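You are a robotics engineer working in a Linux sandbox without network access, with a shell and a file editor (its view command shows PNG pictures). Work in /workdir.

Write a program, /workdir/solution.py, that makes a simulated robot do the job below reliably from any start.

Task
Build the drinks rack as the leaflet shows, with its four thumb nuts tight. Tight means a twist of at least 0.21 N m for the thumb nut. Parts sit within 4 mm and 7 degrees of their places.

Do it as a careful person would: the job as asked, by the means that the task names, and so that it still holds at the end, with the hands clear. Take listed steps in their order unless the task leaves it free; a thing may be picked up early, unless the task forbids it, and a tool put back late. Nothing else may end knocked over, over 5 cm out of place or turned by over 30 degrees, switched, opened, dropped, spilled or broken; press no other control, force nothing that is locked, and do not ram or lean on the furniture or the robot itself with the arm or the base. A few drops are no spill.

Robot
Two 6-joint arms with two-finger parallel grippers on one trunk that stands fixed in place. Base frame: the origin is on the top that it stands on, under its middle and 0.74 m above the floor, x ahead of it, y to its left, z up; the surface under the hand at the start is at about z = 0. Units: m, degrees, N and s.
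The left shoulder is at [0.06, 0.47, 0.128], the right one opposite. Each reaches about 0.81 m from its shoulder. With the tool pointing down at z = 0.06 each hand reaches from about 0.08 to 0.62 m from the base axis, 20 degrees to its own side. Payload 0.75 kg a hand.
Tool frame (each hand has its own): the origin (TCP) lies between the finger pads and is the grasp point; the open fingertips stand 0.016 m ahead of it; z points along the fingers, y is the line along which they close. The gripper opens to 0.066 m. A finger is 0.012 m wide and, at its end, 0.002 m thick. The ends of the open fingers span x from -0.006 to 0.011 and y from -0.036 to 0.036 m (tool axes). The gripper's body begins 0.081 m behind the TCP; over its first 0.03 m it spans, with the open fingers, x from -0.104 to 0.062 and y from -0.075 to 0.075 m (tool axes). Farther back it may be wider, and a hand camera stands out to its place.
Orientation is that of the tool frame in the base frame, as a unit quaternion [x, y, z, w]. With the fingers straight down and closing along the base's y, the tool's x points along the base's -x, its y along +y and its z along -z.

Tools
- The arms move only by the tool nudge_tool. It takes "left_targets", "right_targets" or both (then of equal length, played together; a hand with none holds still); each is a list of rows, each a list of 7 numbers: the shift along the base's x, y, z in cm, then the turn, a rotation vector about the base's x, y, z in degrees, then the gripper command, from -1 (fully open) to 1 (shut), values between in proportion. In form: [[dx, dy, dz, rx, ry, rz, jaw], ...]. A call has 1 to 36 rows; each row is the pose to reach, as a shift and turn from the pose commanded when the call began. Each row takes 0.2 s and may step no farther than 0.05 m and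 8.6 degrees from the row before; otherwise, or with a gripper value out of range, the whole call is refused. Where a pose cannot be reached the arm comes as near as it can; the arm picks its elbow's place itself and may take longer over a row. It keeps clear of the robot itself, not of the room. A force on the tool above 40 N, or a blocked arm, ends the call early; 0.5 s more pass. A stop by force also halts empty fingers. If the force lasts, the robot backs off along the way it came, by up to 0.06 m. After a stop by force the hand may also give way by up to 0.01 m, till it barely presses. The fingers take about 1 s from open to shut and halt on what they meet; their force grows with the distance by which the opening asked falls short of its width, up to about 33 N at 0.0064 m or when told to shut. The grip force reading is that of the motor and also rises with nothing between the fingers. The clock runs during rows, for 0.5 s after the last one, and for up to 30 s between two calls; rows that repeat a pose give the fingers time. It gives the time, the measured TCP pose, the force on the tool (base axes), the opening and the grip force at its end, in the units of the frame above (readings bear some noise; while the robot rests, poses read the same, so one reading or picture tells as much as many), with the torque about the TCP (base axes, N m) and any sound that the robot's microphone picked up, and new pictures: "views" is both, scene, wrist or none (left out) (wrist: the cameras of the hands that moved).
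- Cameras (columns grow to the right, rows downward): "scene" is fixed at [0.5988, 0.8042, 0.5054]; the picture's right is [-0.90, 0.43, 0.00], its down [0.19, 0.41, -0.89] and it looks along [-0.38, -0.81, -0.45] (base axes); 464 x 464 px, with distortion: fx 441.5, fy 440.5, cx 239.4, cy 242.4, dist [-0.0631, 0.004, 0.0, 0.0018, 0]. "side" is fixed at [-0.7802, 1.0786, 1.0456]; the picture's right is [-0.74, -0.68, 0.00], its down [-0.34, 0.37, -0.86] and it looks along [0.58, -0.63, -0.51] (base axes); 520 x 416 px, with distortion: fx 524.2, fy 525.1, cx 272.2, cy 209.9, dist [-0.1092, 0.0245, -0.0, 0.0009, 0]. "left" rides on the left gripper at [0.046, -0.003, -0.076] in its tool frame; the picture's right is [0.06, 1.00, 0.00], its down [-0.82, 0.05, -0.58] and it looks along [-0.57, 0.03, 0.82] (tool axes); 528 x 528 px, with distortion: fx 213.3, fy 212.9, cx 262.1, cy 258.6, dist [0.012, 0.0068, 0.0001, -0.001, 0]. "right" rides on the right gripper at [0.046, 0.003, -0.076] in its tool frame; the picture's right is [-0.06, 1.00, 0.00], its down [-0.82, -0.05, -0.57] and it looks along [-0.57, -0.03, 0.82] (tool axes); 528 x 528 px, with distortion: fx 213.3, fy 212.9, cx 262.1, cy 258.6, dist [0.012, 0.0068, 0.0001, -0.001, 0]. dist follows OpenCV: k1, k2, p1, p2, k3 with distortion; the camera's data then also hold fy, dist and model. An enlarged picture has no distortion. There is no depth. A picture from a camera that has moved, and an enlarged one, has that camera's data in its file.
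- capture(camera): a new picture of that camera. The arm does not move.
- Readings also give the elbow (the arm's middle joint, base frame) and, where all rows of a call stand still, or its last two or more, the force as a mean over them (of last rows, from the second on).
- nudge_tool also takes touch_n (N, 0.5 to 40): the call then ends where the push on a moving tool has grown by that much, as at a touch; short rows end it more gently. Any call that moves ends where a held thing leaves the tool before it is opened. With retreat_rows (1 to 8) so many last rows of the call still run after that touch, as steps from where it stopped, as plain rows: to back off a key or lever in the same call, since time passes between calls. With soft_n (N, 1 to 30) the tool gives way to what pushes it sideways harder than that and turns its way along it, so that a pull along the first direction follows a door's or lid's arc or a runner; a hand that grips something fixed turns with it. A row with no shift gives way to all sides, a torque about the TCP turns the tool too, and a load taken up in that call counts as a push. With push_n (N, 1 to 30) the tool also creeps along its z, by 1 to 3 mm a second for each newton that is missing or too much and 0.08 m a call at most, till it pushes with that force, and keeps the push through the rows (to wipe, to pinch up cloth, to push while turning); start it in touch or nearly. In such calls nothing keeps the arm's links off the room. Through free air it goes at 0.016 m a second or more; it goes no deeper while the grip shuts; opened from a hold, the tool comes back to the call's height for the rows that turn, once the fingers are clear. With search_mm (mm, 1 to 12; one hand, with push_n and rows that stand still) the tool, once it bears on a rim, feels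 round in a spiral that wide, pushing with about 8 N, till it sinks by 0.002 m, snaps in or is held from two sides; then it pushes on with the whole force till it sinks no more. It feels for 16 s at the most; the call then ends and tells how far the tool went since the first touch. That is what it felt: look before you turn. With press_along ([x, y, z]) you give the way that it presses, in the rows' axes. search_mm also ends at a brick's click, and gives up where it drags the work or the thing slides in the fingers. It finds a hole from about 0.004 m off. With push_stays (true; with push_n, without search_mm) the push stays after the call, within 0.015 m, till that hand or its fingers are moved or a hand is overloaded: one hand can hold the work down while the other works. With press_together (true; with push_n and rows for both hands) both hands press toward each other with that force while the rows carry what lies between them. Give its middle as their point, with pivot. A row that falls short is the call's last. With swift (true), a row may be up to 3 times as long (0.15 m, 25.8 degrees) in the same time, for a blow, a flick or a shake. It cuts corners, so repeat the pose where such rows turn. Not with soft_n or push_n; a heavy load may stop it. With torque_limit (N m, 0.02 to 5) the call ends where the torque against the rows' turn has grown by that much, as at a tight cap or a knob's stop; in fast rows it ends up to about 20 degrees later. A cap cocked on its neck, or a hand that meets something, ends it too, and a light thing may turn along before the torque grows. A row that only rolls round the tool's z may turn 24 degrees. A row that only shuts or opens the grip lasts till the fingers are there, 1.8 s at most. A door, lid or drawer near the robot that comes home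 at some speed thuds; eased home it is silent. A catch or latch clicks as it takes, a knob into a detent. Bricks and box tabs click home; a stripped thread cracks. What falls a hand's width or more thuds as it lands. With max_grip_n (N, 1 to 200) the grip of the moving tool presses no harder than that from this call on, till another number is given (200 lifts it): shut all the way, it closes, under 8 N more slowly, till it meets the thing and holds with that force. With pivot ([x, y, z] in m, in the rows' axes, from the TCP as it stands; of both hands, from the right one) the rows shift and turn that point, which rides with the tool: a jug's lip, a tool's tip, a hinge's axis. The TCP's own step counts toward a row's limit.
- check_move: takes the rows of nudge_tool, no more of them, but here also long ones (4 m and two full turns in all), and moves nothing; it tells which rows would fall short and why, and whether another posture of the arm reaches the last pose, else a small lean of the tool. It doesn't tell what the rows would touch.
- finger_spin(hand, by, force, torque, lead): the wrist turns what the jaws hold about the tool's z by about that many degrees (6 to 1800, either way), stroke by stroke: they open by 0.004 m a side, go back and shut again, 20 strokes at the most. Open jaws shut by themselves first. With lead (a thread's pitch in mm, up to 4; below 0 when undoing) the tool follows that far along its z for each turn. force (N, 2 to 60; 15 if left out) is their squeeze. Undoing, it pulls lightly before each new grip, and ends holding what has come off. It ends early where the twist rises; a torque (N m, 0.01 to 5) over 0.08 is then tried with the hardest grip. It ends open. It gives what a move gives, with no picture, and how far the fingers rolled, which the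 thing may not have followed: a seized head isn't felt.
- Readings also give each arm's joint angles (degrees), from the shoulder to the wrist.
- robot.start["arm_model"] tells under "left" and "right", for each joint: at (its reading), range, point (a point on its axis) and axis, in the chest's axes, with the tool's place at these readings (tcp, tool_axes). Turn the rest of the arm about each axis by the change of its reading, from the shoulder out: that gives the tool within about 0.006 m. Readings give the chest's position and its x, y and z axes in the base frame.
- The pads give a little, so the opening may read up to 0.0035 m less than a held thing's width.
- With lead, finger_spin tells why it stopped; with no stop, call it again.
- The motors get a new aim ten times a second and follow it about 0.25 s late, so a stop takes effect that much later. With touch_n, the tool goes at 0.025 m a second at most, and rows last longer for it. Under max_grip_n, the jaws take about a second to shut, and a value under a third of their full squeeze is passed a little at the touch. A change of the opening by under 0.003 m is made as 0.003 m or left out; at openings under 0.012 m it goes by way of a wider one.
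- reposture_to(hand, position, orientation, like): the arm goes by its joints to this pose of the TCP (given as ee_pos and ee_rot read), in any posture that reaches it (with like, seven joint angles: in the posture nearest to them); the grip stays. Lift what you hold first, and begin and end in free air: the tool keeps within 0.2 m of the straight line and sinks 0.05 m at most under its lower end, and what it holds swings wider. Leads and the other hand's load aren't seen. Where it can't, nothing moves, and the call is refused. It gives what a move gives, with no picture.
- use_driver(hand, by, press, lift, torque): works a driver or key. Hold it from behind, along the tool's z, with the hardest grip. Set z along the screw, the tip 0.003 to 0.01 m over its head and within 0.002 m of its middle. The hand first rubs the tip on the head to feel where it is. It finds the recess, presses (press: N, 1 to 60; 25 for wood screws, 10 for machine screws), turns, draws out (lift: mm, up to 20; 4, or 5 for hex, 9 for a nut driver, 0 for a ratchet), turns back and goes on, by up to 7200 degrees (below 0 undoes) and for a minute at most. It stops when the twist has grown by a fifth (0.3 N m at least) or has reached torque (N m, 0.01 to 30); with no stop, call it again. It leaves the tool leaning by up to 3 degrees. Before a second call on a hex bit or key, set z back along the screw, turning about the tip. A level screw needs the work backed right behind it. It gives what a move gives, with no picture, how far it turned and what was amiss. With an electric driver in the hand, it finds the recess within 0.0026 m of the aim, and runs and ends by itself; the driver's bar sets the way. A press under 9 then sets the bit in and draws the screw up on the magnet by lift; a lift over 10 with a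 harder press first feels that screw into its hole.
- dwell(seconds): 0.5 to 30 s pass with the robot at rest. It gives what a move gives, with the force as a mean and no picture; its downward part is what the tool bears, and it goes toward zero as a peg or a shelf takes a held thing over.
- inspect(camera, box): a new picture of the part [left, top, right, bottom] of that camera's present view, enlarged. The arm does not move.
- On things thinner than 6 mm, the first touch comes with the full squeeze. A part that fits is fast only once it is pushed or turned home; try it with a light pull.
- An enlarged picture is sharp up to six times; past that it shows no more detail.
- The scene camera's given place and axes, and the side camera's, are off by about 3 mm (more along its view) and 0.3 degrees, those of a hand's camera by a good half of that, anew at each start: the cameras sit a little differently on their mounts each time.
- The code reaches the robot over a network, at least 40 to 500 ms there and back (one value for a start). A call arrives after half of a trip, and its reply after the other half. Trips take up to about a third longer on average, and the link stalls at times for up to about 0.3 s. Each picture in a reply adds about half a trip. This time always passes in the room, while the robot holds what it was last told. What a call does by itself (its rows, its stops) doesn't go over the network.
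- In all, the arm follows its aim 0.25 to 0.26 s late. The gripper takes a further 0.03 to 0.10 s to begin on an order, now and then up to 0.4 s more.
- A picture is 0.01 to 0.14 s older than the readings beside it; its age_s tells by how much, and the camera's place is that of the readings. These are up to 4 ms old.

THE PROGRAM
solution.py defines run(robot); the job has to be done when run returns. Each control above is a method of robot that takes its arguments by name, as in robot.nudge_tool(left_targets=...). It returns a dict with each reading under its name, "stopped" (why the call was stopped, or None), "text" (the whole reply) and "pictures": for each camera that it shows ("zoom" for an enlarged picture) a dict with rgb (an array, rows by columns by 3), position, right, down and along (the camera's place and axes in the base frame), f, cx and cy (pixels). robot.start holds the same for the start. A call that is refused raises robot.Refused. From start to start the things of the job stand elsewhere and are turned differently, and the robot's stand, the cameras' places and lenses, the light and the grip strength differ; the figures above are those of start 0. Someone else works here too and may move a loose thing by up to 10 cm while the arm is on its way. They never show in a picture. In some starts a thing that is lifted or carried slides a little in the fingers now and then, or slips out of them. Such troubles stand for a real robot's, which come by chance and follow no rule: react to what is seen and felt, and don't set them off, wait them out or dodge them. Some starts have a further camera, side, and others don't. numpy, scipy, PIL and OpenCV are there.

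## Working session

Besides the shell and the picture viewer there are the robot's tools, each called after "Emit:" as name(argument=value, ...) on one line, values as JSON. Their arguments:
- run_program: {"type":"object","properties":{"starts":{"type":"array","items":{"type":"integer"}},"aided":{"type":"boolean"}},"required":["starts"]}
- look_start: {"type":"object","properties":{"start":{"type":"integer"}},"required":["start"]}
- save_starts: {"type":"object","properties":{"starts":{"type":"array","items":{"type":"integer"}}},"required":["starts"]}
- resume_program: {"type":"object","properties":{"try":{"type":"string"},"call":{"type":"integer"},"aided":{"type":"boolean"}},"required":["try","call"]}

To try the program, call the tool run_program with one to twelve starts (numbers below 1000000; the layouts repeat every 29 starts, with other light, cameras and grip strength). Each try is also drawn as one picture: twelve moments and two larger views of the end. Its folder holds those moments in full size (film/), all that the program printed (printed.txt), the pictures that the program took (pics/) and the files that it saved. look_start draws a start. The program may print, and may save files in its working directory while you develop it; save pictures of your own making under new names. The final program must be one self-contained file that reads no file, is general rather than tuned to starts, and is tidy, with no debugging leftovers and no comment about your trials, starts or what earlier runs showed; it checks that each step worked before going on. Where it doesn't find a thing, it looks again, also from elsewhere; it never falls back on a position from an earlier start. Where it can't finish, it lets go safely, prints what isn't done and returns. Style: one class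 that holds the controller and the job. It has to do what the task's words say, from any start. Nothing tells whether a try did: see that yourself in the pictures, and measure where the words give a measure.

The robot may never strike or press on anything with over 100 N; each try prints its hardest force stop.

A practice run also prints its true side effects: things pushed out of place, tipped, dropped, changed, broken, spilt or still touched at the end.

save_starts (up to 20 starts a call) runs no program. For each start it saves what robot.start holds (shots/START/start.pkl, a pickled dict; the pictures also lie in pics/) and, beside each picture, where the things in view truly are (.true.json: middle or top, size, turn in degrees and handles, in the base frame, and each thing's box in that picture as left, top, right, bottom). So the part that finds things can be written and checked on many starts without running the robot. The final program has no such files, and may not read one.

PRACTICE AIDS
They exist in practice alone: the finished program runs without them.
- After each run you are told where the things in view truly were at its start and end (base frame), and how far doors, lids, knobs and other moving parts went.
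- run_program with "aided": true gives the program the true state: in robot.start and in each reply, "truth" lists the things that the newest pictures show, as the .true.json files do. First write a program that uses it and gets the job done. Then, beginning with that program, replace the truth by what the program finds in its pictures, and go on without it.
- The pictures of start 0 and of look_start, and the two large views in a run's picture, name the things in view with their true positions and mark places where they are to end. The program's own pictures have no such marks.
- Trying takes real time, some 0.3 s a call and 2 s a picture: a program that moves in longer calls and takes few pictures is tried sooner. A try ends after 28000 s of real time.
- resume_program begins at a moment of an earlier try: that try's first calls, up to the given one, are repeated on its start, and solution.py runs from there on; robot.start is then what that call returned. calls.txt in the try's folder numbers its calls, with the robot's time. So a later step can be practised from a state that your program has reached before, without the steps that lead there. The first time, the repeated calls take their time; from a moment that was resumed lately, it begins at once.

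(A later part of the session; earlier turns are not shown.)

Emit:
run_program(starts=[286,287,288,289,290,291,292,293,294,297,298,299])

```text
start 286: the program ran to its end; ended at 2248 s after 1389 calls; force stops 0; side effects: none; picture: runs/091_start286/film.png
truly, at the start (base frame, m): upper deck middle [0.415, 0.252, 0.015], turned -5.0 degrees; rack post middle [0.495, -0.303, 0.091], turned -90.0 degrees; bay divider middle [0.295, -0.312, 0.033], turned -90.0 degrees; rack post middle [0.495, -0.361, 0.091], turned -90.0 degrees; bay divider middle [0.295, -0.364, 0.033], turned -90.0 degrees; rack post middle [0.495, -0.419, 0.091], turned -90.0 degrees; bay divider middle [0.295, -0.416, 0.033], turned -90.0 degrees; rack post middle [0.495, -0.477, 0.091], turned -90.0 degrees; bay divider middle [0.295, -0.468, 0.033], turned -90.0 degrees; red bay tag middle [0.203, -0.111, 0.015], turned -134.0 degrees; orange bay tag middle [0.207, -0.034, 0.015], turned 124.0 degrees; yellow bay tag middle [0.486, 0.03, 0.015], turned 1.0 degrees; green bay tag middle [0.152, 0.206, 0.015], turned -80.0 degrees; blue bay tag middle [0.218, -0.511, 0.015], turned -158.0 degrees; purple bay tag middle [0.227, -0.187, 0.015], turned -37.0 degrees; drinks sign middle [0.405, -0.39, 0.038], turned -90.0 degrees
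truly, at the end (base frame, m): upper deck middle [0.36, -0.064, 0.169], turned -90.0 degrees; rack post middle [0.416, 0.08, 0.101], turned 89.0 degrees; bay divider middle [0.362, -0.021, 0.197], turned -90.0 degrees; rack post middle [0.303, -0.21, 0.101], turned -2.0 degrees; bay divider middle [0.362, -0.107, 0.197], turned -90.0 degrees; rack post middle [0.304, 0.08, 0.101], turned -1.0 degrees; bay divider middle [0.361, -0.108, 0.043], turned -90.0 degrees; rack post middle [0.416, -0.21, 0.101], turned -91.0 degrees; bay divider middle [0.362, -0.022, 0.043], turned -90.0 degrees; red bay tag middle [0.296, 0.021, 0.187], turned -90.0 degrees; orange bay tag middle [0.297, -0.064, 0.187], turned 90.0 degrees; yellow bay tag middle [0.297, -0.151, 0.187], turned -90.0 degrees; green bay tag middle [0.296, 0.022, 0.033], turned -90.0 degrees; blue bay tag middle [0.296, -0.064, 0.033], turned -90.0 degrees; purple bay tag middle [0.296, -0.151, 0.033], turned -90.0 degrees; drinks sign middle [0.424, -0.064, 0.202], turned -90.0 degrees
Trying again: the nut is not where it was.
A thumb nut is tight: it bears 0.42 N m.
A thumb nut is tight: it bears 0.45 N m.
A thumb nut is tight: it bears 0.41 N m.
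A thumb nut is tight: it bears 0.41 N m.
A thumb nut is tight: it bears 0.46 N m.
A thumb nut is tight: it bears 0.44 N m.
A thumb nut is tight: it bears 0.46 N m.
A thumb nut is tight: it bears 0.44 N m.
The rack is built.

start 287: the program ran to its end; ended at 2356 s after 1432 calls; force stops 0; side effects: none; picture: runs/091_start287/film.png
truly, at the start (base frame, m): upper deck middle [0.32, 0.241, 0.015], turned -2.0 degrees; rack post middle [0.445, -0.303, 0.091], turned -90.0 degrees; bay divider middle [0.245, -0.312, 0.033], turned -90.0 degrees; rack post middle [0.445, -0.361, 0.091], turned -90.0 degrees; bay divider middle [0.245, -0.364, 0.033], turned -90.0 degrees; rack post middle [0.445, -0.419, 0.091], turned -90.0 degrees; bay divider middle [0.245, -0.416, 0.033], turned -90.0 degrees; rack post middle [0.445, -0.477, 0.091], turned -90.0 degrees; bay divider middle [0.245, -0.468, 0.033], turned -90.0 degrees; red bay tag middle [0.335, 0.131, 0.015], turned 2.0 degrees; orange bay tag middle [0.159, 0.015, 0.015], turned 33.0 degrees; yellow bay tag middle [0.102, 0.059, 0.015], turned -12.0 degrees; green bay tag middle [0.217, 0.358, 0.015], turned 75.0 degrees; blue bay tag middle [0.43, -0.113, 0.015], turned -125.0 degrees; purple bay tag middle [0.18, -0.113, 0.015], turned -42.0 degrees; drinks sign middle [0.355, -0.39, 0.038], turned -90.0 degrees
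truly, at the end (base frame, m): upper deck middle [0.311, -0.064, 0.169], turned -90.0 degrees; rack post middle [0.254, -0.21, 0.101], turned -2.0 degrees; bay divider middle [0.313, -0.108, 0.197], turned -90.0 degrees; rack post middle [0.366, -0.21, 0.101], turned -90.0 degrees; bay divider middle [0.313, -0.022, 0.197], turned -90.0 degrees; rack post middle [0.254, 0.081, 0.101], turned 0.0 degrees; bay divider middle [0.312, -0.108, 0.043], turned -90.0 degrees; rack post middle [0.366, 0.08, 0.101], turned -1.0 degrees; bay divider middle [0.312, -0.022, 0.043], turned -90.0 degrees; red bay tag middle [0.248, 0.022, 0.187], turned 90.0 degrees; orange bay tag middle [0.248, -0.064, 0.187], turned -90.0 degrees; yellow bay tag middle [0.248, -0.15, 0.187], turned -90.0 degrees; green bay tag middle [0.247, 0.022, 0.033], turned 90.0 degrees; blue bay tag middle [0.246, -0.065, 0.033], turned -90.0 degrees; purple bay tag middle [0.247, -0.151, 0.033], turned -90.0 degrees; drinks sign middle [0.375, -0.065, 0.202], turned -90.0 degrees
Trying again: the deck is not where it was.
A thumb nut is tight: it bears 0.41 N m.
A thumb nut is tight: it bears 0.43 N m.
A thumb nut is tight: it bears 0.42 N m.
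Trying again: a place is out of reach.
A thumb nut is tight: it bears 0.42 N m.
A thumb nut is tight: it bears 0.46 N m.
A thumb nut is tight: it bears 0.45 N m.
A thumb nut is tight: it bears 0.41 N m.
A thumb nut is tight: it bears 0.44 N m.
The rack is built.

start 288: the program ran to its end; ended at 2500 s after 1372 calls; force stops 0; side effects: none; picture: runs/091_start288/film.png
truly, at the start (base frame, m): upper deck middle [0.387, 0.294, 0.015], turned 0.0 degrees; rack post middle [0.495, -0.253, 0.091], turned -90.0 degrees; bay divider middle [0.295, -0.262, 0.033], turned -90.0 degrees; rack post middle [0.495, -0.311, 0.091], turned -90.0 degrees; bay divider middle [0.295, -0.314, 0.033], turned -90.0 degrees; rack post middle [0.495, -0.369, 0.091], turned -90.0 degrees; bay divider middle [0.295, -0.366, 0.033], turned -90.0 degrees; rack post middle [0.495, -0.427, 0.091], turned -90.0 degrees; bay divider middle [0.295, -0.418, 0.033], turned -90.0 degrees; red bay tag middle [0.195, 0.096, 0.015], turned -23.0 degrees; orange bay tag middle [0.217, 0.032, 0.015], turned -107.0 degrees; yellow bay tag middle [0.216, -0.251, 0.015], turned 20.0 degrees; green bay tag middle [0.19, 0.312, 0.015], turned 23.0 degrees; blue bay tag middle [0.492, -0.124, 0.015], turned -17.0 degrees; purple bay tag middle [0.19, -0.083, 0.015], turned -22.0 degrees; drinks sign middle [0.405, -0.34, 0.038], turned -90.0 degrees
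truly, at the end (base frame, m): upper deck middle [0.361, -0.014, 0.169], turned -90.0 degrees; rack post middle [0.416, 0.131, 0.101], turned -1.0 degrees; bay divider middle [0.363, 0.029, 0.197], turned 90.0 degrees; rack post middle [0.305, 0.131, 0.101], turned 0.0 degrees; bay divider middle [0.363, -0.058, 0.197], turned -90.0 degrees; rack post middle [0.304, -0.16, 0.101], turned -2.0 degrees; bay divider middle [0.362, -0.057, 0.043], turned -90.0 degrees; rack post middle [0.416, -0.16, 0.101], turned -92.0 degrees; bay divider middle [0.362, 0.028, 0.043], turned -90.0 degrees; red bay tag middle [0.298, 0.072, 0.187], turned 90.0 degrees; orange bay tag middle [0.298, -0.015, 0.187], turned -90.0 degrees; yellow bay tag middle [0.298, -0.1, 0.187], turned 90.0 degrees; green bay tag middle [0.297, 0.072, 0.033], turned -90.0 degrees; blue bay tag middle [0.297, -0.014, 0.033], turned 90.0 degrees; purple bay tag middle [0.297, -0.101, 0.033], turned -90.0 degrees; drinks sign middle [0.425, -0.015, 0.202], turned -90.0 degrees
A thumb nut is tight: it bears 0.42 N m.
A thumb nut is tight: it bears 0.41 N m.
A thumb nut is tight: it bears 0.40 N m.
A thumb nut is tight: it bears 0.40 N m.
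A thumb nut is tight: it bears 0.44 N m.
A thumb nut is tight: it bears 0.41 N m.
A thumb nut is tight: it bears 0.47 N m.
A thumb nut is tight: it bears 0.41 N m.
The rack is built.

start 289: the program ran to its end; ended at 2486 s after 1534 calls; force stops 0; side effects: none; picture: runs/091_start289/film.png
truly, at the start (base frame, m): upper deck middle [0.278, 0.233, 0.015], turned -177.0 degrees; rack post middle [0.445, -0.303, 0.091], turned -90.0 degrees; bay divider middle [0.245, -0.312, 0.033], turned -90.0 degrees; rack post middle [0.445, -0.361, 0.091], turned -90.0 degrees; bay divider middle [0.245, -0.364, 0.033], turned -90.0 degrees; rack post middle [0.445, -0.419, 0.091], turned -90.0 degrees; bay divider middle [0.245, -0.416, 0.033], turned -90.0 degrees; rack post middle [0.445, -0.477, 0.091], turned -90.0 degrees; bay divider middle [0.245, -0.468, 0.033], turned -90.0 degrees; red bay tag middle [0.155, 0.004, 0.015], turned 70.0 degrees; orange bay tag middle [0.08, -0.328, 0.015], turned -11.0 degrees; yellow bay tag middle [0.137, -0.055, 0.015], turned 121.0 degrees; green bay tag middle [0.128, 0.122, 0.015], turned 171.0 degrees; blue bay tag middle [0.196, -0.187, 0.015], turned 46.0 degrees; purple bay tag middle [0.208, -0.061, 0.015], turned 112.0 degrees; drinks sign middle [0.355, -0.39, 0.038], turned -90.0 degrees
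truly, at the end (base frame, m): upper deck middle [0.311, -0.064, 0.169], turned -90.0 degrees; rack post middle [0.254, -0.21, 0.101], turned -2.0 degrees; bay divider middle [0.313, -0.107, 0.197], turned -90.0 degrees; rack post middle [0.366, 0.08, 0.101], turned -1.0 degrees; bay divider middle [0.313, -0.021, 0.197], turned -90.0 degrees; rack post middle [0.366, -0.21, 0.101], turned -91.0 degrees; bay divider middle [0.312, -0.108, 0.043], turned -90.0 degrees; rack post middle [0.254, 0.081, 0.101], turned 0.0 degrees; bay divider middle [0.312, -0.022, 0.043], turned -90.0 degrees; red bay tag middle [0.248, 0.022, 0.187], turned 90.0 degrees; orange bay tag middle [0.248, -0.064, 0.187], turned 90.0 degrees; yellow bay tag middle [0.248, -0.15, 0.187], turned 90.0 degrees; green bay tag middle [0.247, 0.021, 0.033], turned 90.0 degrees; blue bay tag middle [0.247, -0.065, 0.033], turned 90.0 degrees; purple bay tag middle [0.247, -0.151, 0.033], turned 90.0 degrees; drinks sign middle [0.375, -0.064, 0.202], turned -90.0 degrees
A thumb nut is tight: it bears 0.42 N m.
A thumb nut is tight: it bears 0.42 N m.
A thumb nut is tight: it bears 0.43 N m.
A thumb nut is tight: it bears 0.41 N m.
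A thumb nut is tight: it bears 0.44 N m.
A thumb nut is tight: it bears 0.43 N m.
A thumb nut is tight: it bears 0.46 N m.
A thumb nut is tight: it bears 0.40 N m.
The rack is built.

start 290: the program ran to its end; ended at 2924 s after 1808 calls; force stops 0; side effects: none; picture: runs/091_start290/film.png
truly, at the start (base frame, m): upper deck middle [0.365, 0.23, 0.015], turned 0.0 degrees; rack post middle [0.495, -0.303, 0.091], turned -90.0 degrees; bay divider middle [0.295, -0.312, 0.033], turned -90.0 degrees; rack post middle [0.495, -0.361, 0.091], turned -90.0 degrees; bay divider middle [0.295, -0.364, 0.033], turned -90.0 degrees; rack post middle [0.495, -0.419, 0.091], turned -90.0 degrees; bay divider middle [0.295, -0.416, 0.033], turned -90.0 degrees; rack post middle [0.495, -0.477, 0.091], turned -90.0 degrees; bay divider middle [0.295, -0.468, 0.033], turned -90.0 degrees; red bay tag middle [0.126, -0.125, 0.015], turned 159.0 degrees; orange bay tag middle [0.482, -0.112, 0.015], turned -146.0 degrees; yellow bay tag middle [0.227, -0.018, 0.015], turned 105.0 degrees; green bay tag middle [0.064, 0.087, 0.015], turned 23.0 degrees; blue bay tag middle [0.51, -0.172, 0.015], turned -69.0 degrees; purple bay tag middle [0.119, -0.259, 0.015], turned 146.0 degrees; drinks sign middle [0.405, -0.39, 0.038], turned -90.0 degrees
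truly, at the end (base frame, m): upper deck middle [0.36, -0.065, 0.169], turned -90.0 degrees; rack post middle [0.416, 0.08, 0.101], turned 88.0 degrees; bay divider middle [0.362, -0.022, 0.197], turned -90.0 degrees; rack post middle [0.304, -0.21, 0.101], turned -2.0 degrees; bay divider middle [0.362, -0.108, 0.197], turned -90.0 degrees; rack post middle [0.304, 0.08, 0.101], turned -1.0 degrees; bay divider middle [0.362, -0.108, 0.043], turned -90.0 degrees; rack post middle [0.415, -0.21, 0.101], turned -91.0 degrees; bay divider middle [0.362, -0.022, 0.043], turned -90.0 degrees; red bay tag middle [0.298, 0.021, 0.187], turned 90.0 degrees; orange bay tag middle [0.298, -0.065, 0.187], turned -90.0 degrees; yellow bay tag middle [0.297, -0.15, 0.187], turned 90.0 degrees; green bay tag middle [0.297, 0.021, 0.033], turned 90.0 degrees; blue bay tag middle [0.297, -0.065, 0.033], turned -90.0 degrees; purple bay tag middle [0.297, -0.151, 0.033], turned 90.0 degrees; drinks sign middle [0.425, -0.065, 0.202], turned -90.0 degrees
Trying again: the nut does not go in.
A thumb nut is tight: it bears 0.40 N m.
A thumb nut is tight: it bears 0.40 N m.
A thumb nut is tight: it bears 0.42 N m.
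A thumb nut is tight: it bears 0.43 N m.
A thumb nut is tight: it bears 0.49 N m.
A thumb nut is tight: it bears 0.42 N m.
A thumb nut is tight: it bears 0.43 N m.
A thumb nut is tight: it bears 0.46 N m.
The rack is built.

start 291: the program ran to its end; ended at 2871 s after 1642 calls; force stops 0; side effects: none; picture: runs/091_start291/film.png
truly, at the start (base frame, m): upper deck middle [0.354, 0.259, 0.015], turned -2.0 degrees; rack post middle [0.495, -0.253, 0.091], turned -90.0 degrees; bay divider middle [0.295, -0.262, 0.033], turned -90.0 degrees; rack post middle [0.495, -0.311, 0.091], turned -90.0 degrees; bay divider middle [0.295, -0.314, 0.033], turned -90.0 degrees; rack post middle [0.495, -0.369, 0.091], turned -90.0 degrees; bay divider middle [0.295, -0.366, 0.033], turned -90.0 degrees; rack post middle [0.495, -0.427, 0.091], turned -90.0 degrees; bay divider middle [0.295, -0.418, 0.033], turned -90.0 degrees; red bay tag middle [0.499, -0.127, 0.015], turned 140.0 degrees; orange bay tag middle [0.477, 0.129, 0.015], turned 36.0 degrees; yellow bay tag middle [0.213, -0.037, 0.015], turned -84.0 degrees; green bay tag middle [0.471, 0.075, 0.015], turned 52.0 degrees; blue bay tag middle [0.126, 0.002, 0.015], turned 57.0 degrees; purple bay tag middle [0.239, -0.12, 0.015], turned 140.0 degrees; drinks sign middle [0.405, -0.34, 0.038], turned -90.0 degrees
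truly, at the end (base frame, m): upper deck middle [0.361, -0.013, 0.169], turned -90.0 degrees; rack post middle [0.304, -0.16, 0.101], turned -2.0 degrees; bay divider middle [0.362, 0.029, 0.197], turned 90.0 degrees; rack post middle [0.416, 0.13, 0.101], turned 90.0 degrees; bay divider middle [0.362, -0.057, 0.197], turned -90.0 degrees; rack post middle [0.304, 0.131, 0.101], turned 0.0 degrees; bay divider middle [0.362, -0.058, 0.043], turned -90.0 degrees; rack post middle [0.416, -0.16, 0.101], turned -92.0 degrees; bay divider middle [0.362, 0.028, 0.043], turned -90.0 degrees; red bay tag middle [0.297, 0.072, 0.187], turned -90.0 degrees; orange bay tag middle [0.298, -0.014, 0.187], turned -90.0 degrees; yellow bay tag middle [0.298, -0.1, 0.187], turned 90.0 degrees; green bay tag middle [0.297, 0.071, 0.033], turned 90.0 degrees; blue bay tag middle [0.297, -0.015, 0.033], turned 90.0 degrees; purple bay tag middle [0.297, -0.101, 0.033], turned 90.0 degrees; drinks sign middle [0.425, -0.014, 0.202], turned -90.0 degrees
A thumb nut is tight: it bears 0.36 N m.
A thumb nut is tight: it bears 0.37 N m.
Trying again: the nut is not where it was.
A thumb nut is tight: it bears 0.36 N m.
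A thumb nut is tight: it bears 0.37 N m.
A thumb nut is tight: it bears 0.34 N m.
A thumb nut is tight: it bears 0.36 N m.
A thumb nut is tight: it bears 0.32 N m.
A thumb nut is tight: it bears 0.33 N m.
The rack is built.

start 292: the program ran to its end; ended at 2682 s after 1648 calls; force stops 0; side effects: none; picture: runs/091_start292/film.png
truly, at the start (base frame, m): upper deck middle [0.372, 0.294, 0.015], turned -2.0 degrees; rack post middle [0.495, -0.253, 0.091], turned -90.0 degrees; bay divider middle [0.295, -0.262, 0.033], turned -90.0 degrees; rack post middle [0.495, -0.311, 0.091], turned -90.0 degrees; bay divider middle [0.295, -0.314, 0.033], turned -90.0 degrees; rack post middle [0.495, -0.369, 0.091], turned -90.0 degrees; bay divider middle [0.295, -0.366, 0.033], turned -90.0 degrees; rack post middle [0.495, -0.427, 0.091], turned -90.0 degrees; bay divider middle [0.295, -0.418, 0.033], turned -90.0 degrees; red bay tag middle [0.181, -0.188, 0.015], turned 141.0 degrees; orange bay tag middle [0.121, -0.029, 0.015], turned 97.0 degrees; yellow bay tag middle [0.482, 0.014, 0.015], turned -10.0 degrees; green bay tag middle [0.088, 0.069, 0.015], turned -104.0 degrees; blue bay tag middle [0.324, -0.467, 0.015], turned -15.0 degrees; purple bay tag middle [0.477, -0.047, 0.015], turned -103.0 degrees; drinks sign middle [0.405, -0.34, 0.038], turned -90.0 degrees
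truly, at the end (base frame, m): upper deck middle [0.361, -0.014, 0.169], turned -90.0 degrees; rack post middle [0.416, 0.13, 0.101], turned 0.0 degrees; bay divider middle [0.362, 0.028, 0.197], turned 90.0 degrees; rack post middle [0.303, -0.16, 0.101], turned -2.0 degrees; bay divider middle [0.362, -0.057, 0.197], turned -90.0 degrees; rack post middle [0.305, 0.131, 0.101], turned 0.0 degrees; bay divider middle [0.361, -0.058, 0.043], turned -90.0 degrees; rack post middle [0.416, -0.16, 0.101], turned -91.0 degrees; bay divider middle [0.362, 0.029, 0.043], turned -90.0 degrees; red bay tag middle [0.297, 0.072, 0.187], turned 90.0 degrees; orange bay tag middle [0.298, -0.014, 0.187], turned 90.0 degrees; yellow bay tag middle [0.298, -0.1, 0.187], turned -90.0 degrees; green bay tag middle [0.297, 0.072, 0.033], turned -90.0 degrees; blue bay tag middle [0.296, -0.014, 0.033], turned 90.0 degrees; purple bay tag middle [0.296, -0.101, 0.033], turned -90.0 degrees; drinks sign middle [0.425, -0.014, 0.202], turned -90.0 degrees
A thumb nut is tight: it bears 0.34 N m.
A thumb nut is tight: it bears 0.38 N m.
A thumb nut is tight: it bears 0.35 N m.
A thumb nut is tight: it bears 0.40 N m.
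A thumb nut is tight: it bears 0.32 N m.
A thumb nut is tight: it bears 0.34 N m.
A thumb nut is tight: it bears 0.31 N m.
A thumb nut is tight: it bears 0.33 N m.
The rack is built.

start 293: the program ran to its end; ended at 2471 s after 1481 calls; force stops 0; side effects: none; picture: runs/091_start293/film.png
truly, at the start (base frame, m): upper deck middle [0.304, 0.227, 0.015], turned -4.0 degrees; rack post middle [0.445, -0.303, 0.091], turned -90.0 degrees; bay divider middle [0.245, -0.312, 0.033], turned -90.0 degrees; rack post middle [0.445, -0.361, 0.091], turned -90.0 degrees; bay divider middle [0.245, -0.364, 0.033], turned -90.0 degrees; rack post middle [0.445, -0.419, 0.091], turned -90.0 degrees; bay divider middle [0.245, -0.416, 0.033], turned -90.0 degrees; rack post middle [0.445, -0.477, 0.091], turned -90.0 degrees; bay divider middle [0.245, -0.468, 0.033], turned -90.0 degrees; red bay tag middle [0.447, -0.065, 0.015], turned 143.0 degrees; orange bay tag middle [0.138, -0.15, 0.015], turned -175.0 degrees; yellow bay tag middle [0.322, 0.354, 0.015], turned -46.0 degrees; green bay tag middle [0.141, 0.044, 0.015], turned -127.0 degrees; blue bay tag middle [0.431, -0.173, 0.015], turned -177.0 degrees; purple bay tag middle [0.114, -0.203, 0.015], turned -31.0 degrees; drinks sign middle [0.355, -0.39, 0.038], turned -90.0 degrees
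truly, at the end (base frame, m): upper deck middle [0.31, -0.064, 0.169], turned -90.0 degrees; rack post middle [0.254, -0.21, 0.101], turned -2.0 degrees; bay divider middle [0.313, -0.107, 0.197], turned -90.0 degrees; rack post middle [0.365, -0.209, 0.101], turned -90.0 degrees; bay divider middle [0.312, -0.021, 0.197], turned -90.0 degrees; rack post middle [0.255, 0.08, 0.101], turned 0.0 degrees; bay divider middle [0.311, -0.108, 0.043], turned -90.0 degrees; rack post middle [0.366, 0.08, 0.101], turned -1.0 degrees; bay divider middle [0.312, -0.022, 0.043], turned -90.0 degrees; red bay tag middle [0.248, 0.022, 0.187], turned -90.0 degrees; orange bay tag middle [0.248, -0.064, 0.187], turned 90.0 degrees; yellow bay tag middle [0.248, -0.15, 0.187], turned -90.0 degrees; green bay tag middle [0.247, 0.021, 0.033], turned -90.0 degrees; blue bay tag middle [0.247, -0.064, 0.033], turned -90.0 degrees; purple bay tag middle [0.247, -0.15, 0.033], turned -90.0 degrees; drinks sign middle [0.374, -0.064, 0.202], turned -90.0 degrees
A thumb nut is tight: it bears 0.42 N m.
A thumb nut is tight: it bears 0.42 N m.
A thumb nut is tight: it bears 0.41 N m.
A thumb nut is tight: it bears 0.41 N m.
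A thumb nut is tight: it bears 0.42 N m.
A thumb nut is tight: it bears 0.42 N m.
A thumb nut is tight: it bears 0.42 N m.
A thumb nut is tight: it bears 0.46 N m.
The rack is built.

start 294: the program ran to its end; ended at 2598 s after 1433 calls; force stops 0; side effects: none; picture: runs/091_start294/film.png
truly, at the start (base frame, m): upper deck middle [0.353, 0.272, 0.015], turned -4.0 degrees; rack post middle [0.495, -0.253, 0.091], turned -90.0 degrees; bay divider middle [0.295, -0.262, 0.033], turned -90.0 degrees; rack post middle [0.495, -0.311, 0.091], turned -90.0 degrees; bay divider middle [0.295, -0.314, 0.033], turned -90.0 degrees; rack post middle [0.495, -0.369, 0.091], turned -90.0 degrees; bay divider middle [0.295, -0.366, 0.033], turned -90.0 degrees; rack post middle [0.495, -0.427, 0.091], turned -90.0 degrees; bay divider middle [0.295, -0.418, 0.033], turned -90.0 degrees; red bay tag middle [0.133, -0.203, 0.015], turned -81.0 degrees; orange bay tag middle [0.22, -0.144, 0.015], turned 162.0 degrees; yellow bay tag middle [0.179, -0.031, 0.015], turned 132.0 degrees; green bay tag middle [0.288, 0.4, 0.015], turned -67.0 degrees; blue bay tag middle [0.479, -0.178, 0.015], turned -22.0 degrees; purple bay tag middle [0.243, 0.006, 0.015], turned 82.0 degrees; drinks sign middle [0.405, -0.34, 0.038], turned -90.0 degrees
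truly, at the end (base frame, m): upper deck middle [0.361, -0.015, 0.169], turned -90.0 degrees; rack post middle [0.304, 0.13, 0.101], turned -1.0 degrees; bay divider middle [0.363, 0.028, 0.197], turned 90.0 degrees; rack post middle [0.416, 0.13, 0.101], turned 88.0 degrees; bay divider middle [0.363, -0.058, 0.197], turned -90.0 degrees; rack post middle [0.304, -0.16, 0.101], turned -2.0 degrees; bay divider middle [0.361, -0.057, 0.043], turned -90.0 degrees; rack post middle [0.416, -0.16, 0.101], turned -92.0 degrees; bay divider middle [0.362, 0.028, 0.043], turned -90.0 degrees; red bay tag middle [0.299, 0.072, 0.187], turned -90.0 degrees; orange bay tag middle [0.298, -0.014, 0.187], turned 90.0 degrees; yellow bay tag middle [0.298, -0.1, 0.187], turned 90.0 degrees; green bay tag middle [0.298, 0.072, 0.033], turned -90.0 degrees; blue bay tag middle [0.297, -0.015, 0.033], turned 89.0 degrees; purple bay tag middle [0.297, -0.1, 0.033], turned 90.0 degrees; drinks sign middle [0.426, -0.015, 0.202], turned -90.0 degrees
A thumb nut is tight: it bears 0.43 N m.
A thumb nut is tight: it bears 0.44 N m.
A thumb nut is tight: it bears 0.42 N m.
A thumb nut is tight: it bears 0.42 N m.
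A thumb nut is tight: it bears 0.43 N m.
A thumb nut is tight: it bears 0.42 N m.
A thumb nut is tight: it bears 0.42 N m.
A thumb nut is tight: it bears 0.46 N m.
The rack is built.

start 297: the program ran to its end; ended at 2434 s after 1666 calls; force stops 0; side effects: none; picture: runs/091_start297/film.png
truly, at the start (base frame, m): upper deck middle [0.409, 0.297, 0.015], turned -1.0 degrees; rack post middle [0.495, -0.253, 0.091], turned -90.0 degrees; bay divider middle [0.295, -0.262, 0.033], turned -90.0 degrees; rack post middle [0.495, -0.311, 0.091], turned -90.0 degrees; bay divider middle [0.295, -0.314, 0.033], turned -90.0 degrees; rack post middle [0.495, -0.369, 0.091], turned -90.0 degrees; bay divider middle [0.295, -0.366, 0.033], turned -90.0 degrees; rack post middle [0.495, -0.427, 0.091], turned -90.0 degrees; bay divider middle [0.295, -0.418, 0.033], turned -90.0 degrees; red bay tag middle [0.242, 0.032, 0.015], turned 108.0 degrees; orange bay tag middle [0.193, 0.094, 0.015], turned -21.0 degrees; yellow bay tag middle [0.327, -0.206, 0.015], turned 152.0 degrees; green bay tag middle [0.16, 0.287, 0.015], turned 147.0 degrees; blue bay tag middle [0.178, -0.176, 0.015], turned -40.0 degrees; purple bay tag middle [0.119, -0.327, 0.015], turned 87.0 degrees; drinks sign middle [0.405, -0.34, 0.038], turned -90.0 degrees
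truly, at the end (base frame, m): upper deck middle [0.361, -0.014, 0.169], turned -90.0 degrees; rack post middle [0.304, -0.16, 0.101], turned -2.0 degrees; bay divider middle [0.362, 0.029, 0.197], turned 91.0 degrees; rack post middle [0.416, 0.13, 0.101], turned 88.0 degrees; bay divider middle [0.363, -0.057, 0.197], turned -89.0 degrees; rack post middle [0.304, 0.13, 0.101], turned -1.0 degrees; bay divider middle [0.362, -0.057, 0.043], turned -90.0 degrees; rack post middle [0.416, -0.16, 0.101], turned -92.0 degrees; bay divider middle [0.362, 0.028, 0.043], turned -90.0 degrees; red bay tag middle [0.297, 0.071, 0.187], turned 90.0 degrees; orange bay tag middle [0.298, -0.014, 0.187], turned 90.0 degrees; yellow bay tag middle [0.298, -0.1, 0.187], turned 90.0 degrees; green bay tag middle [0.298, 0.072, 0.033], turned 90.0 degrees; blue bay tag middle [0.297, -0.015, 0.033], turned -90.0 degrees; purple bay tag middle [0.297, -0.1, 0.033], turned 90.0 degrees; drinks sign middle [0.424, -0.014, 0.202], turned -90.0 degrees
A thumb nut is tight: it bears 0.44 N m.
A thumb nut is tight: it bears 0.38 N m.
A thumb nut is tight: it bears 0.41 N m.
A thumb nut is tight: it bears 0.39 N m.
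A thumb nut is tight: it bears 0.36 N m.
A thumb nut is tight: it bears 0.36 N m.
A thumb nut is tight: it bears 0.38 N m.
A thumb nut is tight: it bears 0.36 N m.
The rack is built.

start 298: the program ran to its end; ended at 2091 s after 1393 calls; force stops 0; side effects: none; picture: runs/091_start298/film.png
truly, at the start (base frame, m): upper deck middle [0.37, 0.292, 0.015], turned 1.0 degrees; rack post middle [0.495, -0.253, 0.091], turned -90.0 degrees; bay divider middle [0.295, -0.262, 0.033], turned -90.0 degrees; rack post middle [0.495, -0.311, 0.091], turned -90.0 degrees; bay divider middle [0.295, -0.314, 0.033], turned -90.0 degrees; rack post middle [0.495, -0.369, 0.091], turned -90.0 degrees; bay divider middle [0.295, -0.366, 0.033], turned -90.0 degrees; rack post middle [0.495, -0.427, 0.091], turned -90.0 degrees; bay divider middle [0.295, -0.418, 0.033], turned -90.0 degrees; red bay tag middle [0.132, -0.097, 0.015], turned 118.0 degrees; orange bay tag middle [0.171, -0.043, 0.015], turned -118.0 degrees; yellow bay tag middle [0.234, 0.104, 0.015], turned -52.0 degrees; green bay tag middle [0.201, 0.434, 0.015], turned 31.0 degrees; blue bay tag middle [0.223, -0.124, 0.015], turned 162.0 degrees; purple bay tag middle [0.233, -0.038, 0.015], turned 121.0 degrees; drinks sign middle [0.405, -0.34, 0.038], turned -90.0 degrees
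truly, at the end (base frame, m): upper deck middle [0.361, -0.013, 0.169], turned -90.0 degrees; rack post middle [0.416, 0.13, 0.101], turned -1.0 degrees; bay divider middle [0.363, 0.03, 0.197], turned 90.0 degrees; rack post middle [0.304, 0.13, 0.101], turned -1.0 degrees; bay divider middle [0.363, -0.057, 0.197], turned -90.0 degrees; rack post middle [0.304, -0.16, 0.101], turned -2.0 degrees; bay divider middle [0.362, -0.058, 0.043], turned -90.0 degrees; rack post middle [0.416, -0.16, 0.101], turned -92.0 degrees; bay divider middle [0.362, 0.028, 0.043], turned -90.0 degrees; red bay tag middle [0.299, 0.072, 0.187], turned 90.0 degrees; orange bay tag middle [0.298, -0.014, 0.187], turned -90.0 degrees; yellow bay tag middle [0.298, -0.099, 0.187], turned -90.0 degrees; green bay tag middle [0.297, 0.071, 0.033], turned -90.0 degrees; blue bay tag middle [0.296, -0.015, 0.033], turned -90.0 degrees; purple bay tag middle [0.297, -0.101, 0.033], turned 90.0 degrees; drinks sign middle [0.425, -0.014, 0.202], turned -90.0 degrees
A thumb nut is tight: it bears 0.41 N m.
A thumb nut is tight: it bears 0.41 N m.
A thumb nut is tight: it bears 0.42 N m.
A thumb nut is tight: it bears 0.43 N m.
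A thumb nut is tight: it bears 0.43 N m.
A thumb nut is tight: it bears 0.45 N m.
A thumb nut is tight: it bears 0.44 N m.
A thumb nut is tight: it bears 0.48 N m.
The rack is built.

start 299: the program ran to its end; ended at 2546 s after 1475 calls; force stops 0; side effects: none; picture: runs/091_start299/film.png
truly, at the start (base frame, m): upper deck middle [0.365, 0.28, 0.015], turned 0.0 degrees; rack post middle [0.495, -0.253, 0.091], turned -90.0 degrees; bay divider middle [0.295, -0.262, 0.033], turned -90.0 degrees; rack post middle [0.495, -0.311, 0.091], turned -90.0 degrees; bay divider middle [0.295, -0.314, 0.033], turned -90.0 degrees; rack post middle [0.495, -0.369, 0.091], turned -90.0 degrees; bay divider middle [0.295, -0.366, 0.033], turned -90.0 degrees; rack post middle [0.495, -0.427, 0.091], turned -90.0 degrees; bay divider middle [0.295, -0.418, 0.033], turned -90.0 degrees; red bay tag middle [0.143, -0.034, 0.015], turned -9.0 degrees; orange bay tag middle [0.482, 0.065, 0.015], turned -86.0 degrees; yellow bay tag middle [0.244, 0.066, 0.015], turned -88.0 degrees; green bay tag middle [0.37, 0.5, 0.015], turned -166.0 degrees; blue bay tag middle [0.505, -0.076, 0.015], turned 164.0 degrees; purple bay tag middle [0.113, -0.293, 0.015], turned 117.0 degrees; drinks sign middle [0.405, -0.34, 0.038], turned -90.0 degrees
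truly, at the end (base frame, m): upper deck middle [0.361, -0.014, 0.169], turned -90.0 degrees; rack post middle [0.305, 0.131, 0.101], turned 0.0 degrees; bay divider middle [0.363, 0.029, 0.197], turned 90.0 degrees; rack post middle [0.416, 0.131, 0.101], turned 89.0 degrees; bay divider middle [0.362, -0.057, 0.197], turned -90.0 degrees; rack post middle [0.304, -0.16, 0.101], turned -2.0 degrees; bay divider middle [0.361, -0.058, 0.043], turned -90.0 degrees; rack post middle [0.416, -0.16, 0.101], turned -91.0 degrees; bay divider middle [0.362, 0.028, 0.043], turned -90.0 degrees; red bay tag middle [0.298, 0.073, 0.187], turned -90.0 degrees; orange bay tag middle [0.297, -0.013, 0.187], turned -90.0 degrees; yellow bay tag middle [0.297, -0.099, 0.187], turned -90.0 degrees; green bay tag middle [0.297, 0.072, 0.033], turned 90.0 degrees; blue bay tag middle [0.297, -0.015, 0.033], turned -90.0 degrees; purple bay tag middle [0.296, -0.1, 0.033], turned 90.0 degrees; drinks sign middle [0.424, -0.015, 0.202], turned -90.0 degrees
A thumb nut is tight: it bears 0.42 N m.
A thumb nut is tight: it bears 0.42 N m.
A thumb nut is tight: it bears 0.42 N m.
A thumb nut is tight: it bears 0.41 N m.
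A thumb nut is tight: it bears 0.47 N m.
A thumb nut is tight: it bears 0.44 N m.
A thumb nut is tight: it bears 0.42 N m.
A thumb nut is tight: it bears 0.41 N m.
The rack is built.
```

```bash
cd /workdir && cat tmp/closeups.py; echo ----; cat tmp/hidden.py; ls runs/091_start286 runs/091_start286/film; ls runs/091_start286/pics | tail -4
```

```text
"""closeups.py RUN:bx:by[:x,y,z ...] : last close picture of each nut place (and extra points), with the true seat drawn."""
import sys,json,glob,numpy as np,cv2
from PIL import Image
sys.path.insert(0,'dev'); from tile import tile
ims=[]
for arg in sys.argv[1:]:
    run,bx,by,*more=arg.split(':'); bx,by=float(bx),float(by)
    files=sorted(glob.glob(f'runs/{run}/pics/*_zoom.json'),key=lambda f:int(f.split('/')[-1].split('_')[0]))
    cams=[json.load(open(f)) for f in files]
    pts=[(np.array([bx+a*.056,by+b*.145,.179]),.13,.03) for a in(-1,1) for b in(1,-1)]
    pts+=[(np.array([float(v) for v in m.split(',')]),.3,.05) for m in more] or [(np.array([bx,by,.19]),.45,.13)]
    for p,far,r in pts:
        out=np.zeros((150,150,3),np.uint8)
        for f,c in list(zip(files,cams))[::-1]:
            d=np.array([c['right'],c['down'],c['along']])@(p-c['position'])
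            if not .03<d[2]<far: continue
            u=d[:2]/d[2]*c['f']+[c['cx'],c['cy']]; im=Image.open(f[:-4]+'png').convert('RGB')
            if (u>.2*im.size[0]).all() and (u<.8*im.size[0]).all():
                h=r*c['f']/d[2]; out=np.array(im.crop((u[0]-h,u[1]-h,u[0]+h,u[1]+h)).resize((150,150)))
                out=(255*(out/255.)**.6).astype(np.uint8)
                cv2.putText(out,run[-3:]+' #'+f.split('/')[-1].split('_')[0],(3,145),0,.45,(255,255,0),1); break
        ims.append(out)
tile(ims,'tmp/t.png',10)
----
"""hidden.py RUN x,y,z : the last pictures whose line of sight to a lower place is not through the deck."""
import sys,json,glob,numpy as np,cv2
from PIL import Image
sys.path.insert(0,'dev'); from tile import tile
run=sys.argv[1]; p=np.array([float(v) for v in sys.argv[2].split(',')]); ims=[]
for f in sorted(glob.glob(f'runs/{run}/pics/*_zoom.json'),key=lambda f:int(f.split('/')[-1].split('_')[0])):
    c=json.load(open(f)); d=np.array([c['right'],c['down'],c['along']])@(p-c['position'])
    if not .05<d[2]<.5: continue
    u=d[:2]/d[2]*c['f']+[c['cx'],c['cy']]; im=Image.open(f[:-4]+'png').convert('RGB')
    way=np.array(c['position'])-p; x=(p+way*(.16-p[2])/way[2])[0]
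    if (u>.08*im.size[0]).all() and (u<.92*im.size[0]).all() and x<p[0]-.015:
        h=.05*c['f']/d[2]; out=np.array(im.crop((u[0]-h,u[1]-h,u[0]+h,u[1]+h)).resize((230,230)))
        out=(255*(out/255.)**.6).astype(np.uint8); cv2.putText(out,'#'+f.split('/')[-1].split('_')[0],(3,222),0,.45,(255,255,0),1); ims.append(out)
print(len(ims)); tile(ims[-5:],'tmp/t.png',5)
runs/091_start286:
calls.txt
film
film.png
pics
printed.txt
solution.py

runs/091_start286/film:
00_0s.png
01_50s.png
02_101s.png
03_218s.png
04_340s.png
05_536s.png
06_740s.png
07_913s.png
08_1125s.png
09_1535s.png
10_1892s.png
11_2248s.png
992_zoom.json
992_zoom.png
995_zoom.json
995_zoom.png
```

```bash
cd /workdir && python3 tmp/closeups.py 091_start286:.36:-.064 091_start287:.311:-.064 091_start288:.361:-.014 091_start289:.311:-.064 091_start290:.36:-.065 091_start291:.361:-.014 091_start292:.361:-.014 091_start293:.31:-.064 091_start294:.361:-.015 091_start297:.361:-.014 091_start298:.361:-.014 091_start299:.361:-.014
```

```text
(no output)
```

View /workdir/tmp/t.png

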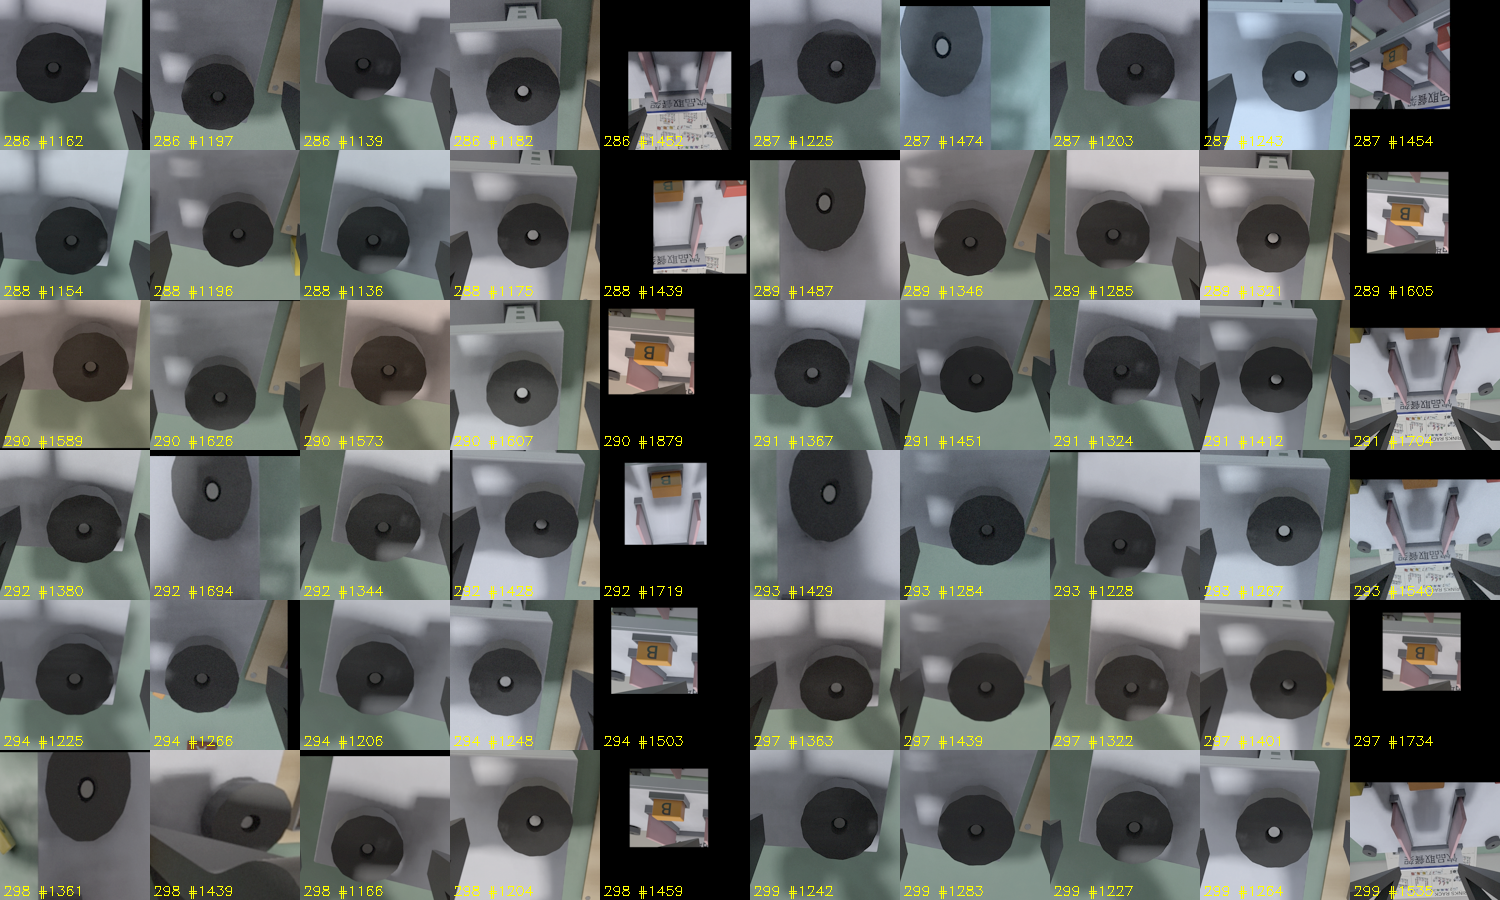

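View /workdir/runs/091_start287/film.png

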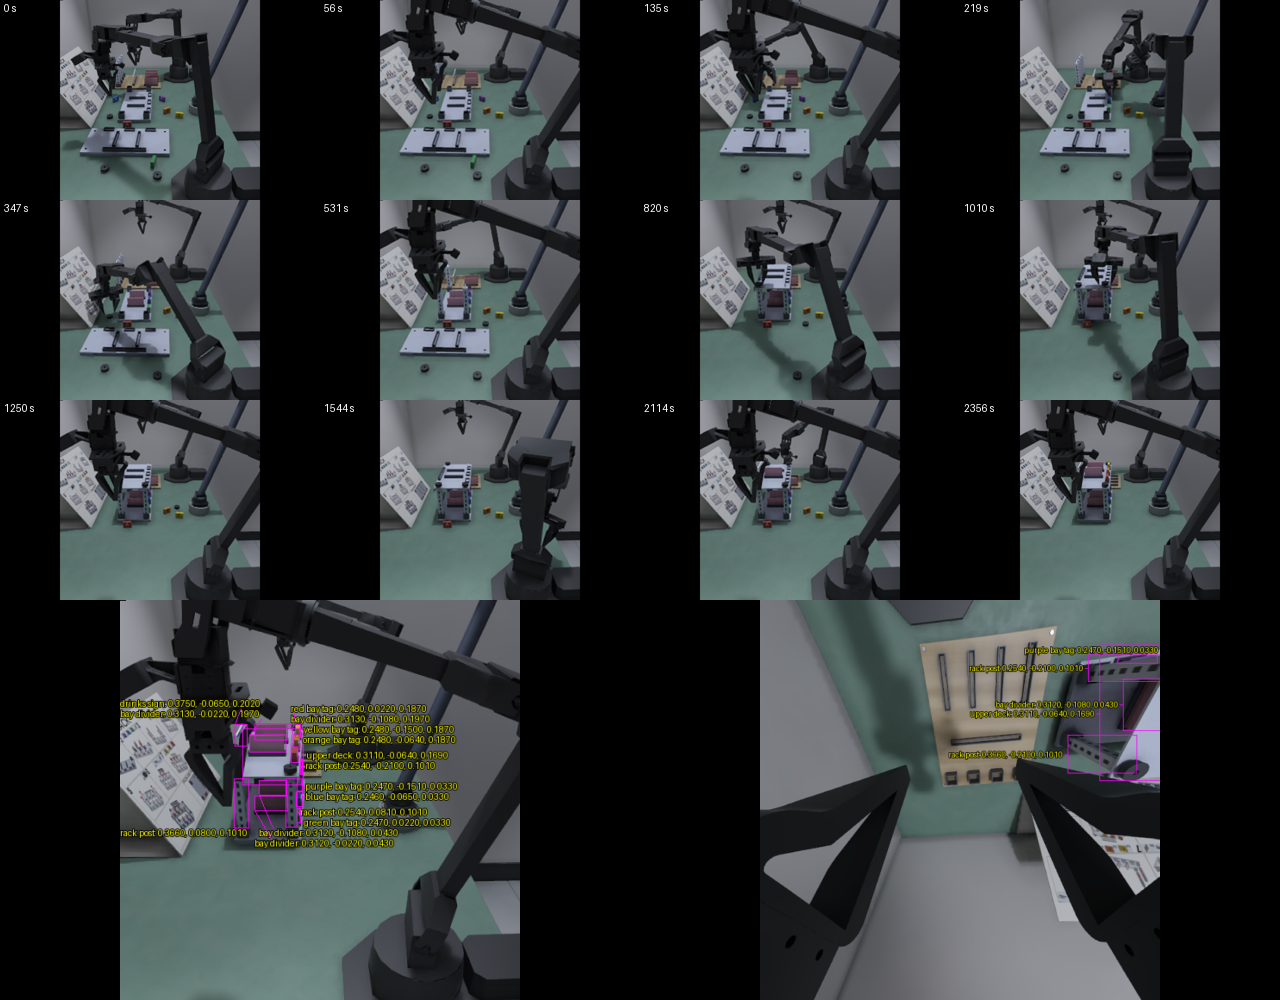

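View /workdir/runs/091_start290/film.png

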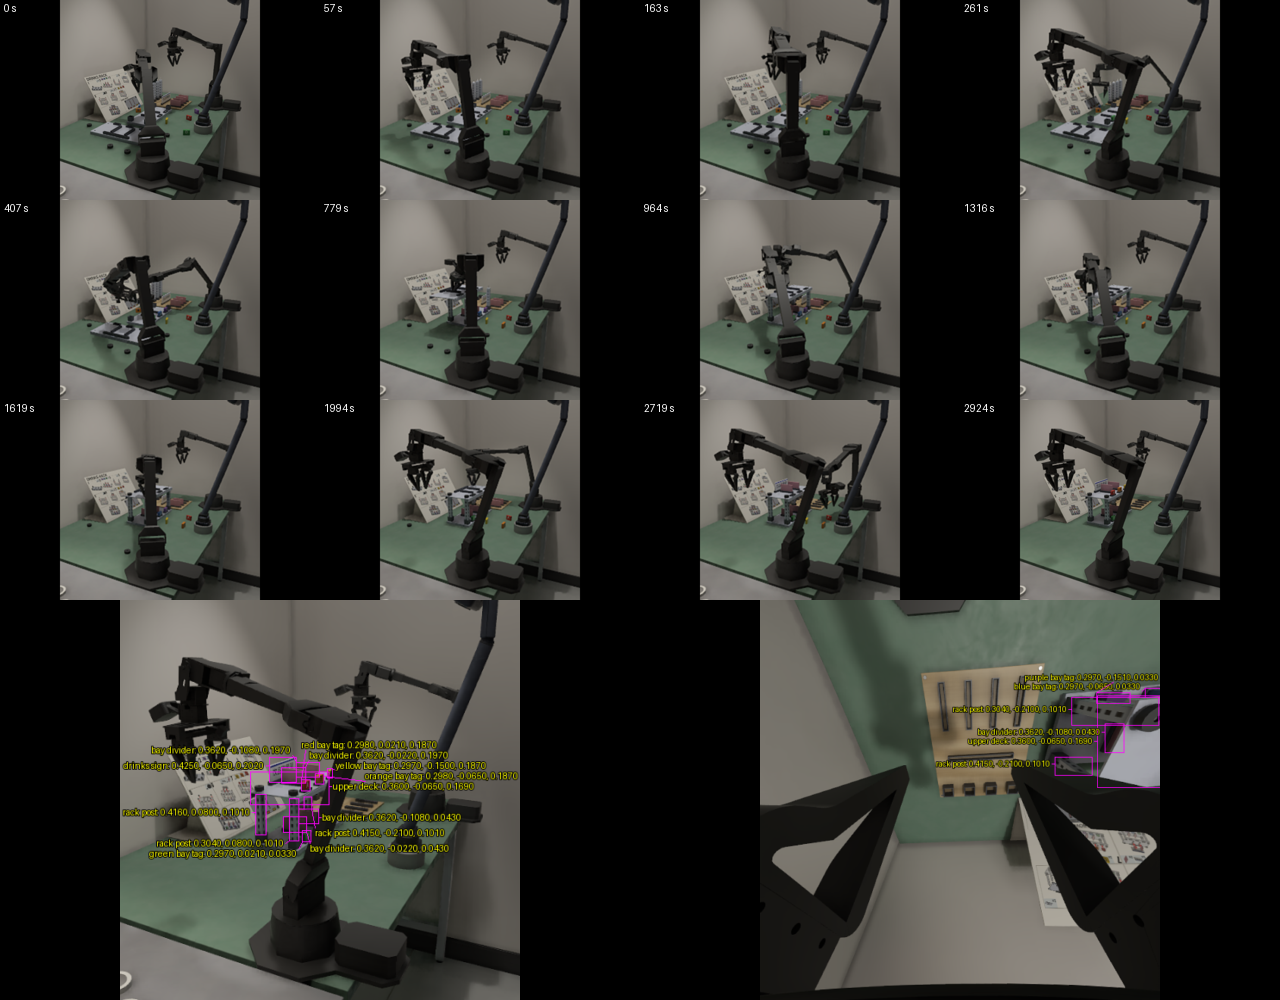

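```bash
cd /workdir && cmp solution.py tmp/final_091.py && grep -n "^ *#" solution.py | grep -v -- "-----" | cut -c1-135; grep -n -i "open(\|pickle\|truth\|debug\|trial\|import os\|self.log" solution.py | head; grep -c "^class " solution.py
```

```text
243:# A scene is a list of (shape, pose in the camera's frame).
428:# What is estimated for each arm: joint offsets, the stand's place, the camera's mount, and
429:# joint offsets that hold only near the present posture.
433:# A joint trails its command by: bias + direction * (friction + rubbing * |torque|) + give * torque.
474:# Balls (x, y, z, radius) round the gripper's body, in the tool's frame, and round the arm's links.
480:# The robot keeps its hands off its own body: heights, and the radii of the barred zones there.
487:# Ways to grip: the part's axis along which the fingers close, its width there, the point down to
488:# which the fingertips go (mm), and how much less the grip is liked.
672:# Doubt on a part's pose between the pads, and what is added to it because the part may slide there.
676:# Tool poses from which the left hand (and, mirrored, the right) looks over the table: place, yaw and tilt.
679:# Where (mm, in its own axes) the tool may stand before a grip, in the order of liking.
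683:# Flat parts show badly to the hand that holds them, so the other hand looks at their face: its axis.
685:# Poses that look much the same as the true one: half turns (axis, height of their centre in mm) and shifts.
690:# The thin parts that can tip in their slots, how far they do, and the fingers' span round one that has.
692:# Thumb nuts: the fingers' span round one, how far the pads are off the wrist's axis, a turn that passes a lobe,
693:# the height of one that bears on the deck, its thread's pitch, the wrist's sweep in a stroke, the twist (N m) that
694:# is asked for, and the rise in the wrist's torque that is aimed at.
1051:        # A touch of an opening finger tips a divider in its slot, so those on the deck are given more room.
1983:        # Held by an end, the part may droop; the table levels it again.
2162:        # The plate is measured without the cards, whose lean would pull it along.
2414:            # Each nut pulls the deck down and so eases its neighbours: all are gone over once more.
1579:    def in_the_open(self, thing):
1591:        shown = self.in_the_open(thing) and self.seen(arm, self.where(arm), thing) > .3
1599:            fit.good = fit.score > .62 and fit.count > 25 and cover > .45 and self.in_the_open(thing)
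1798:            if eye is not None and self.in_the_open(thing):
1
```

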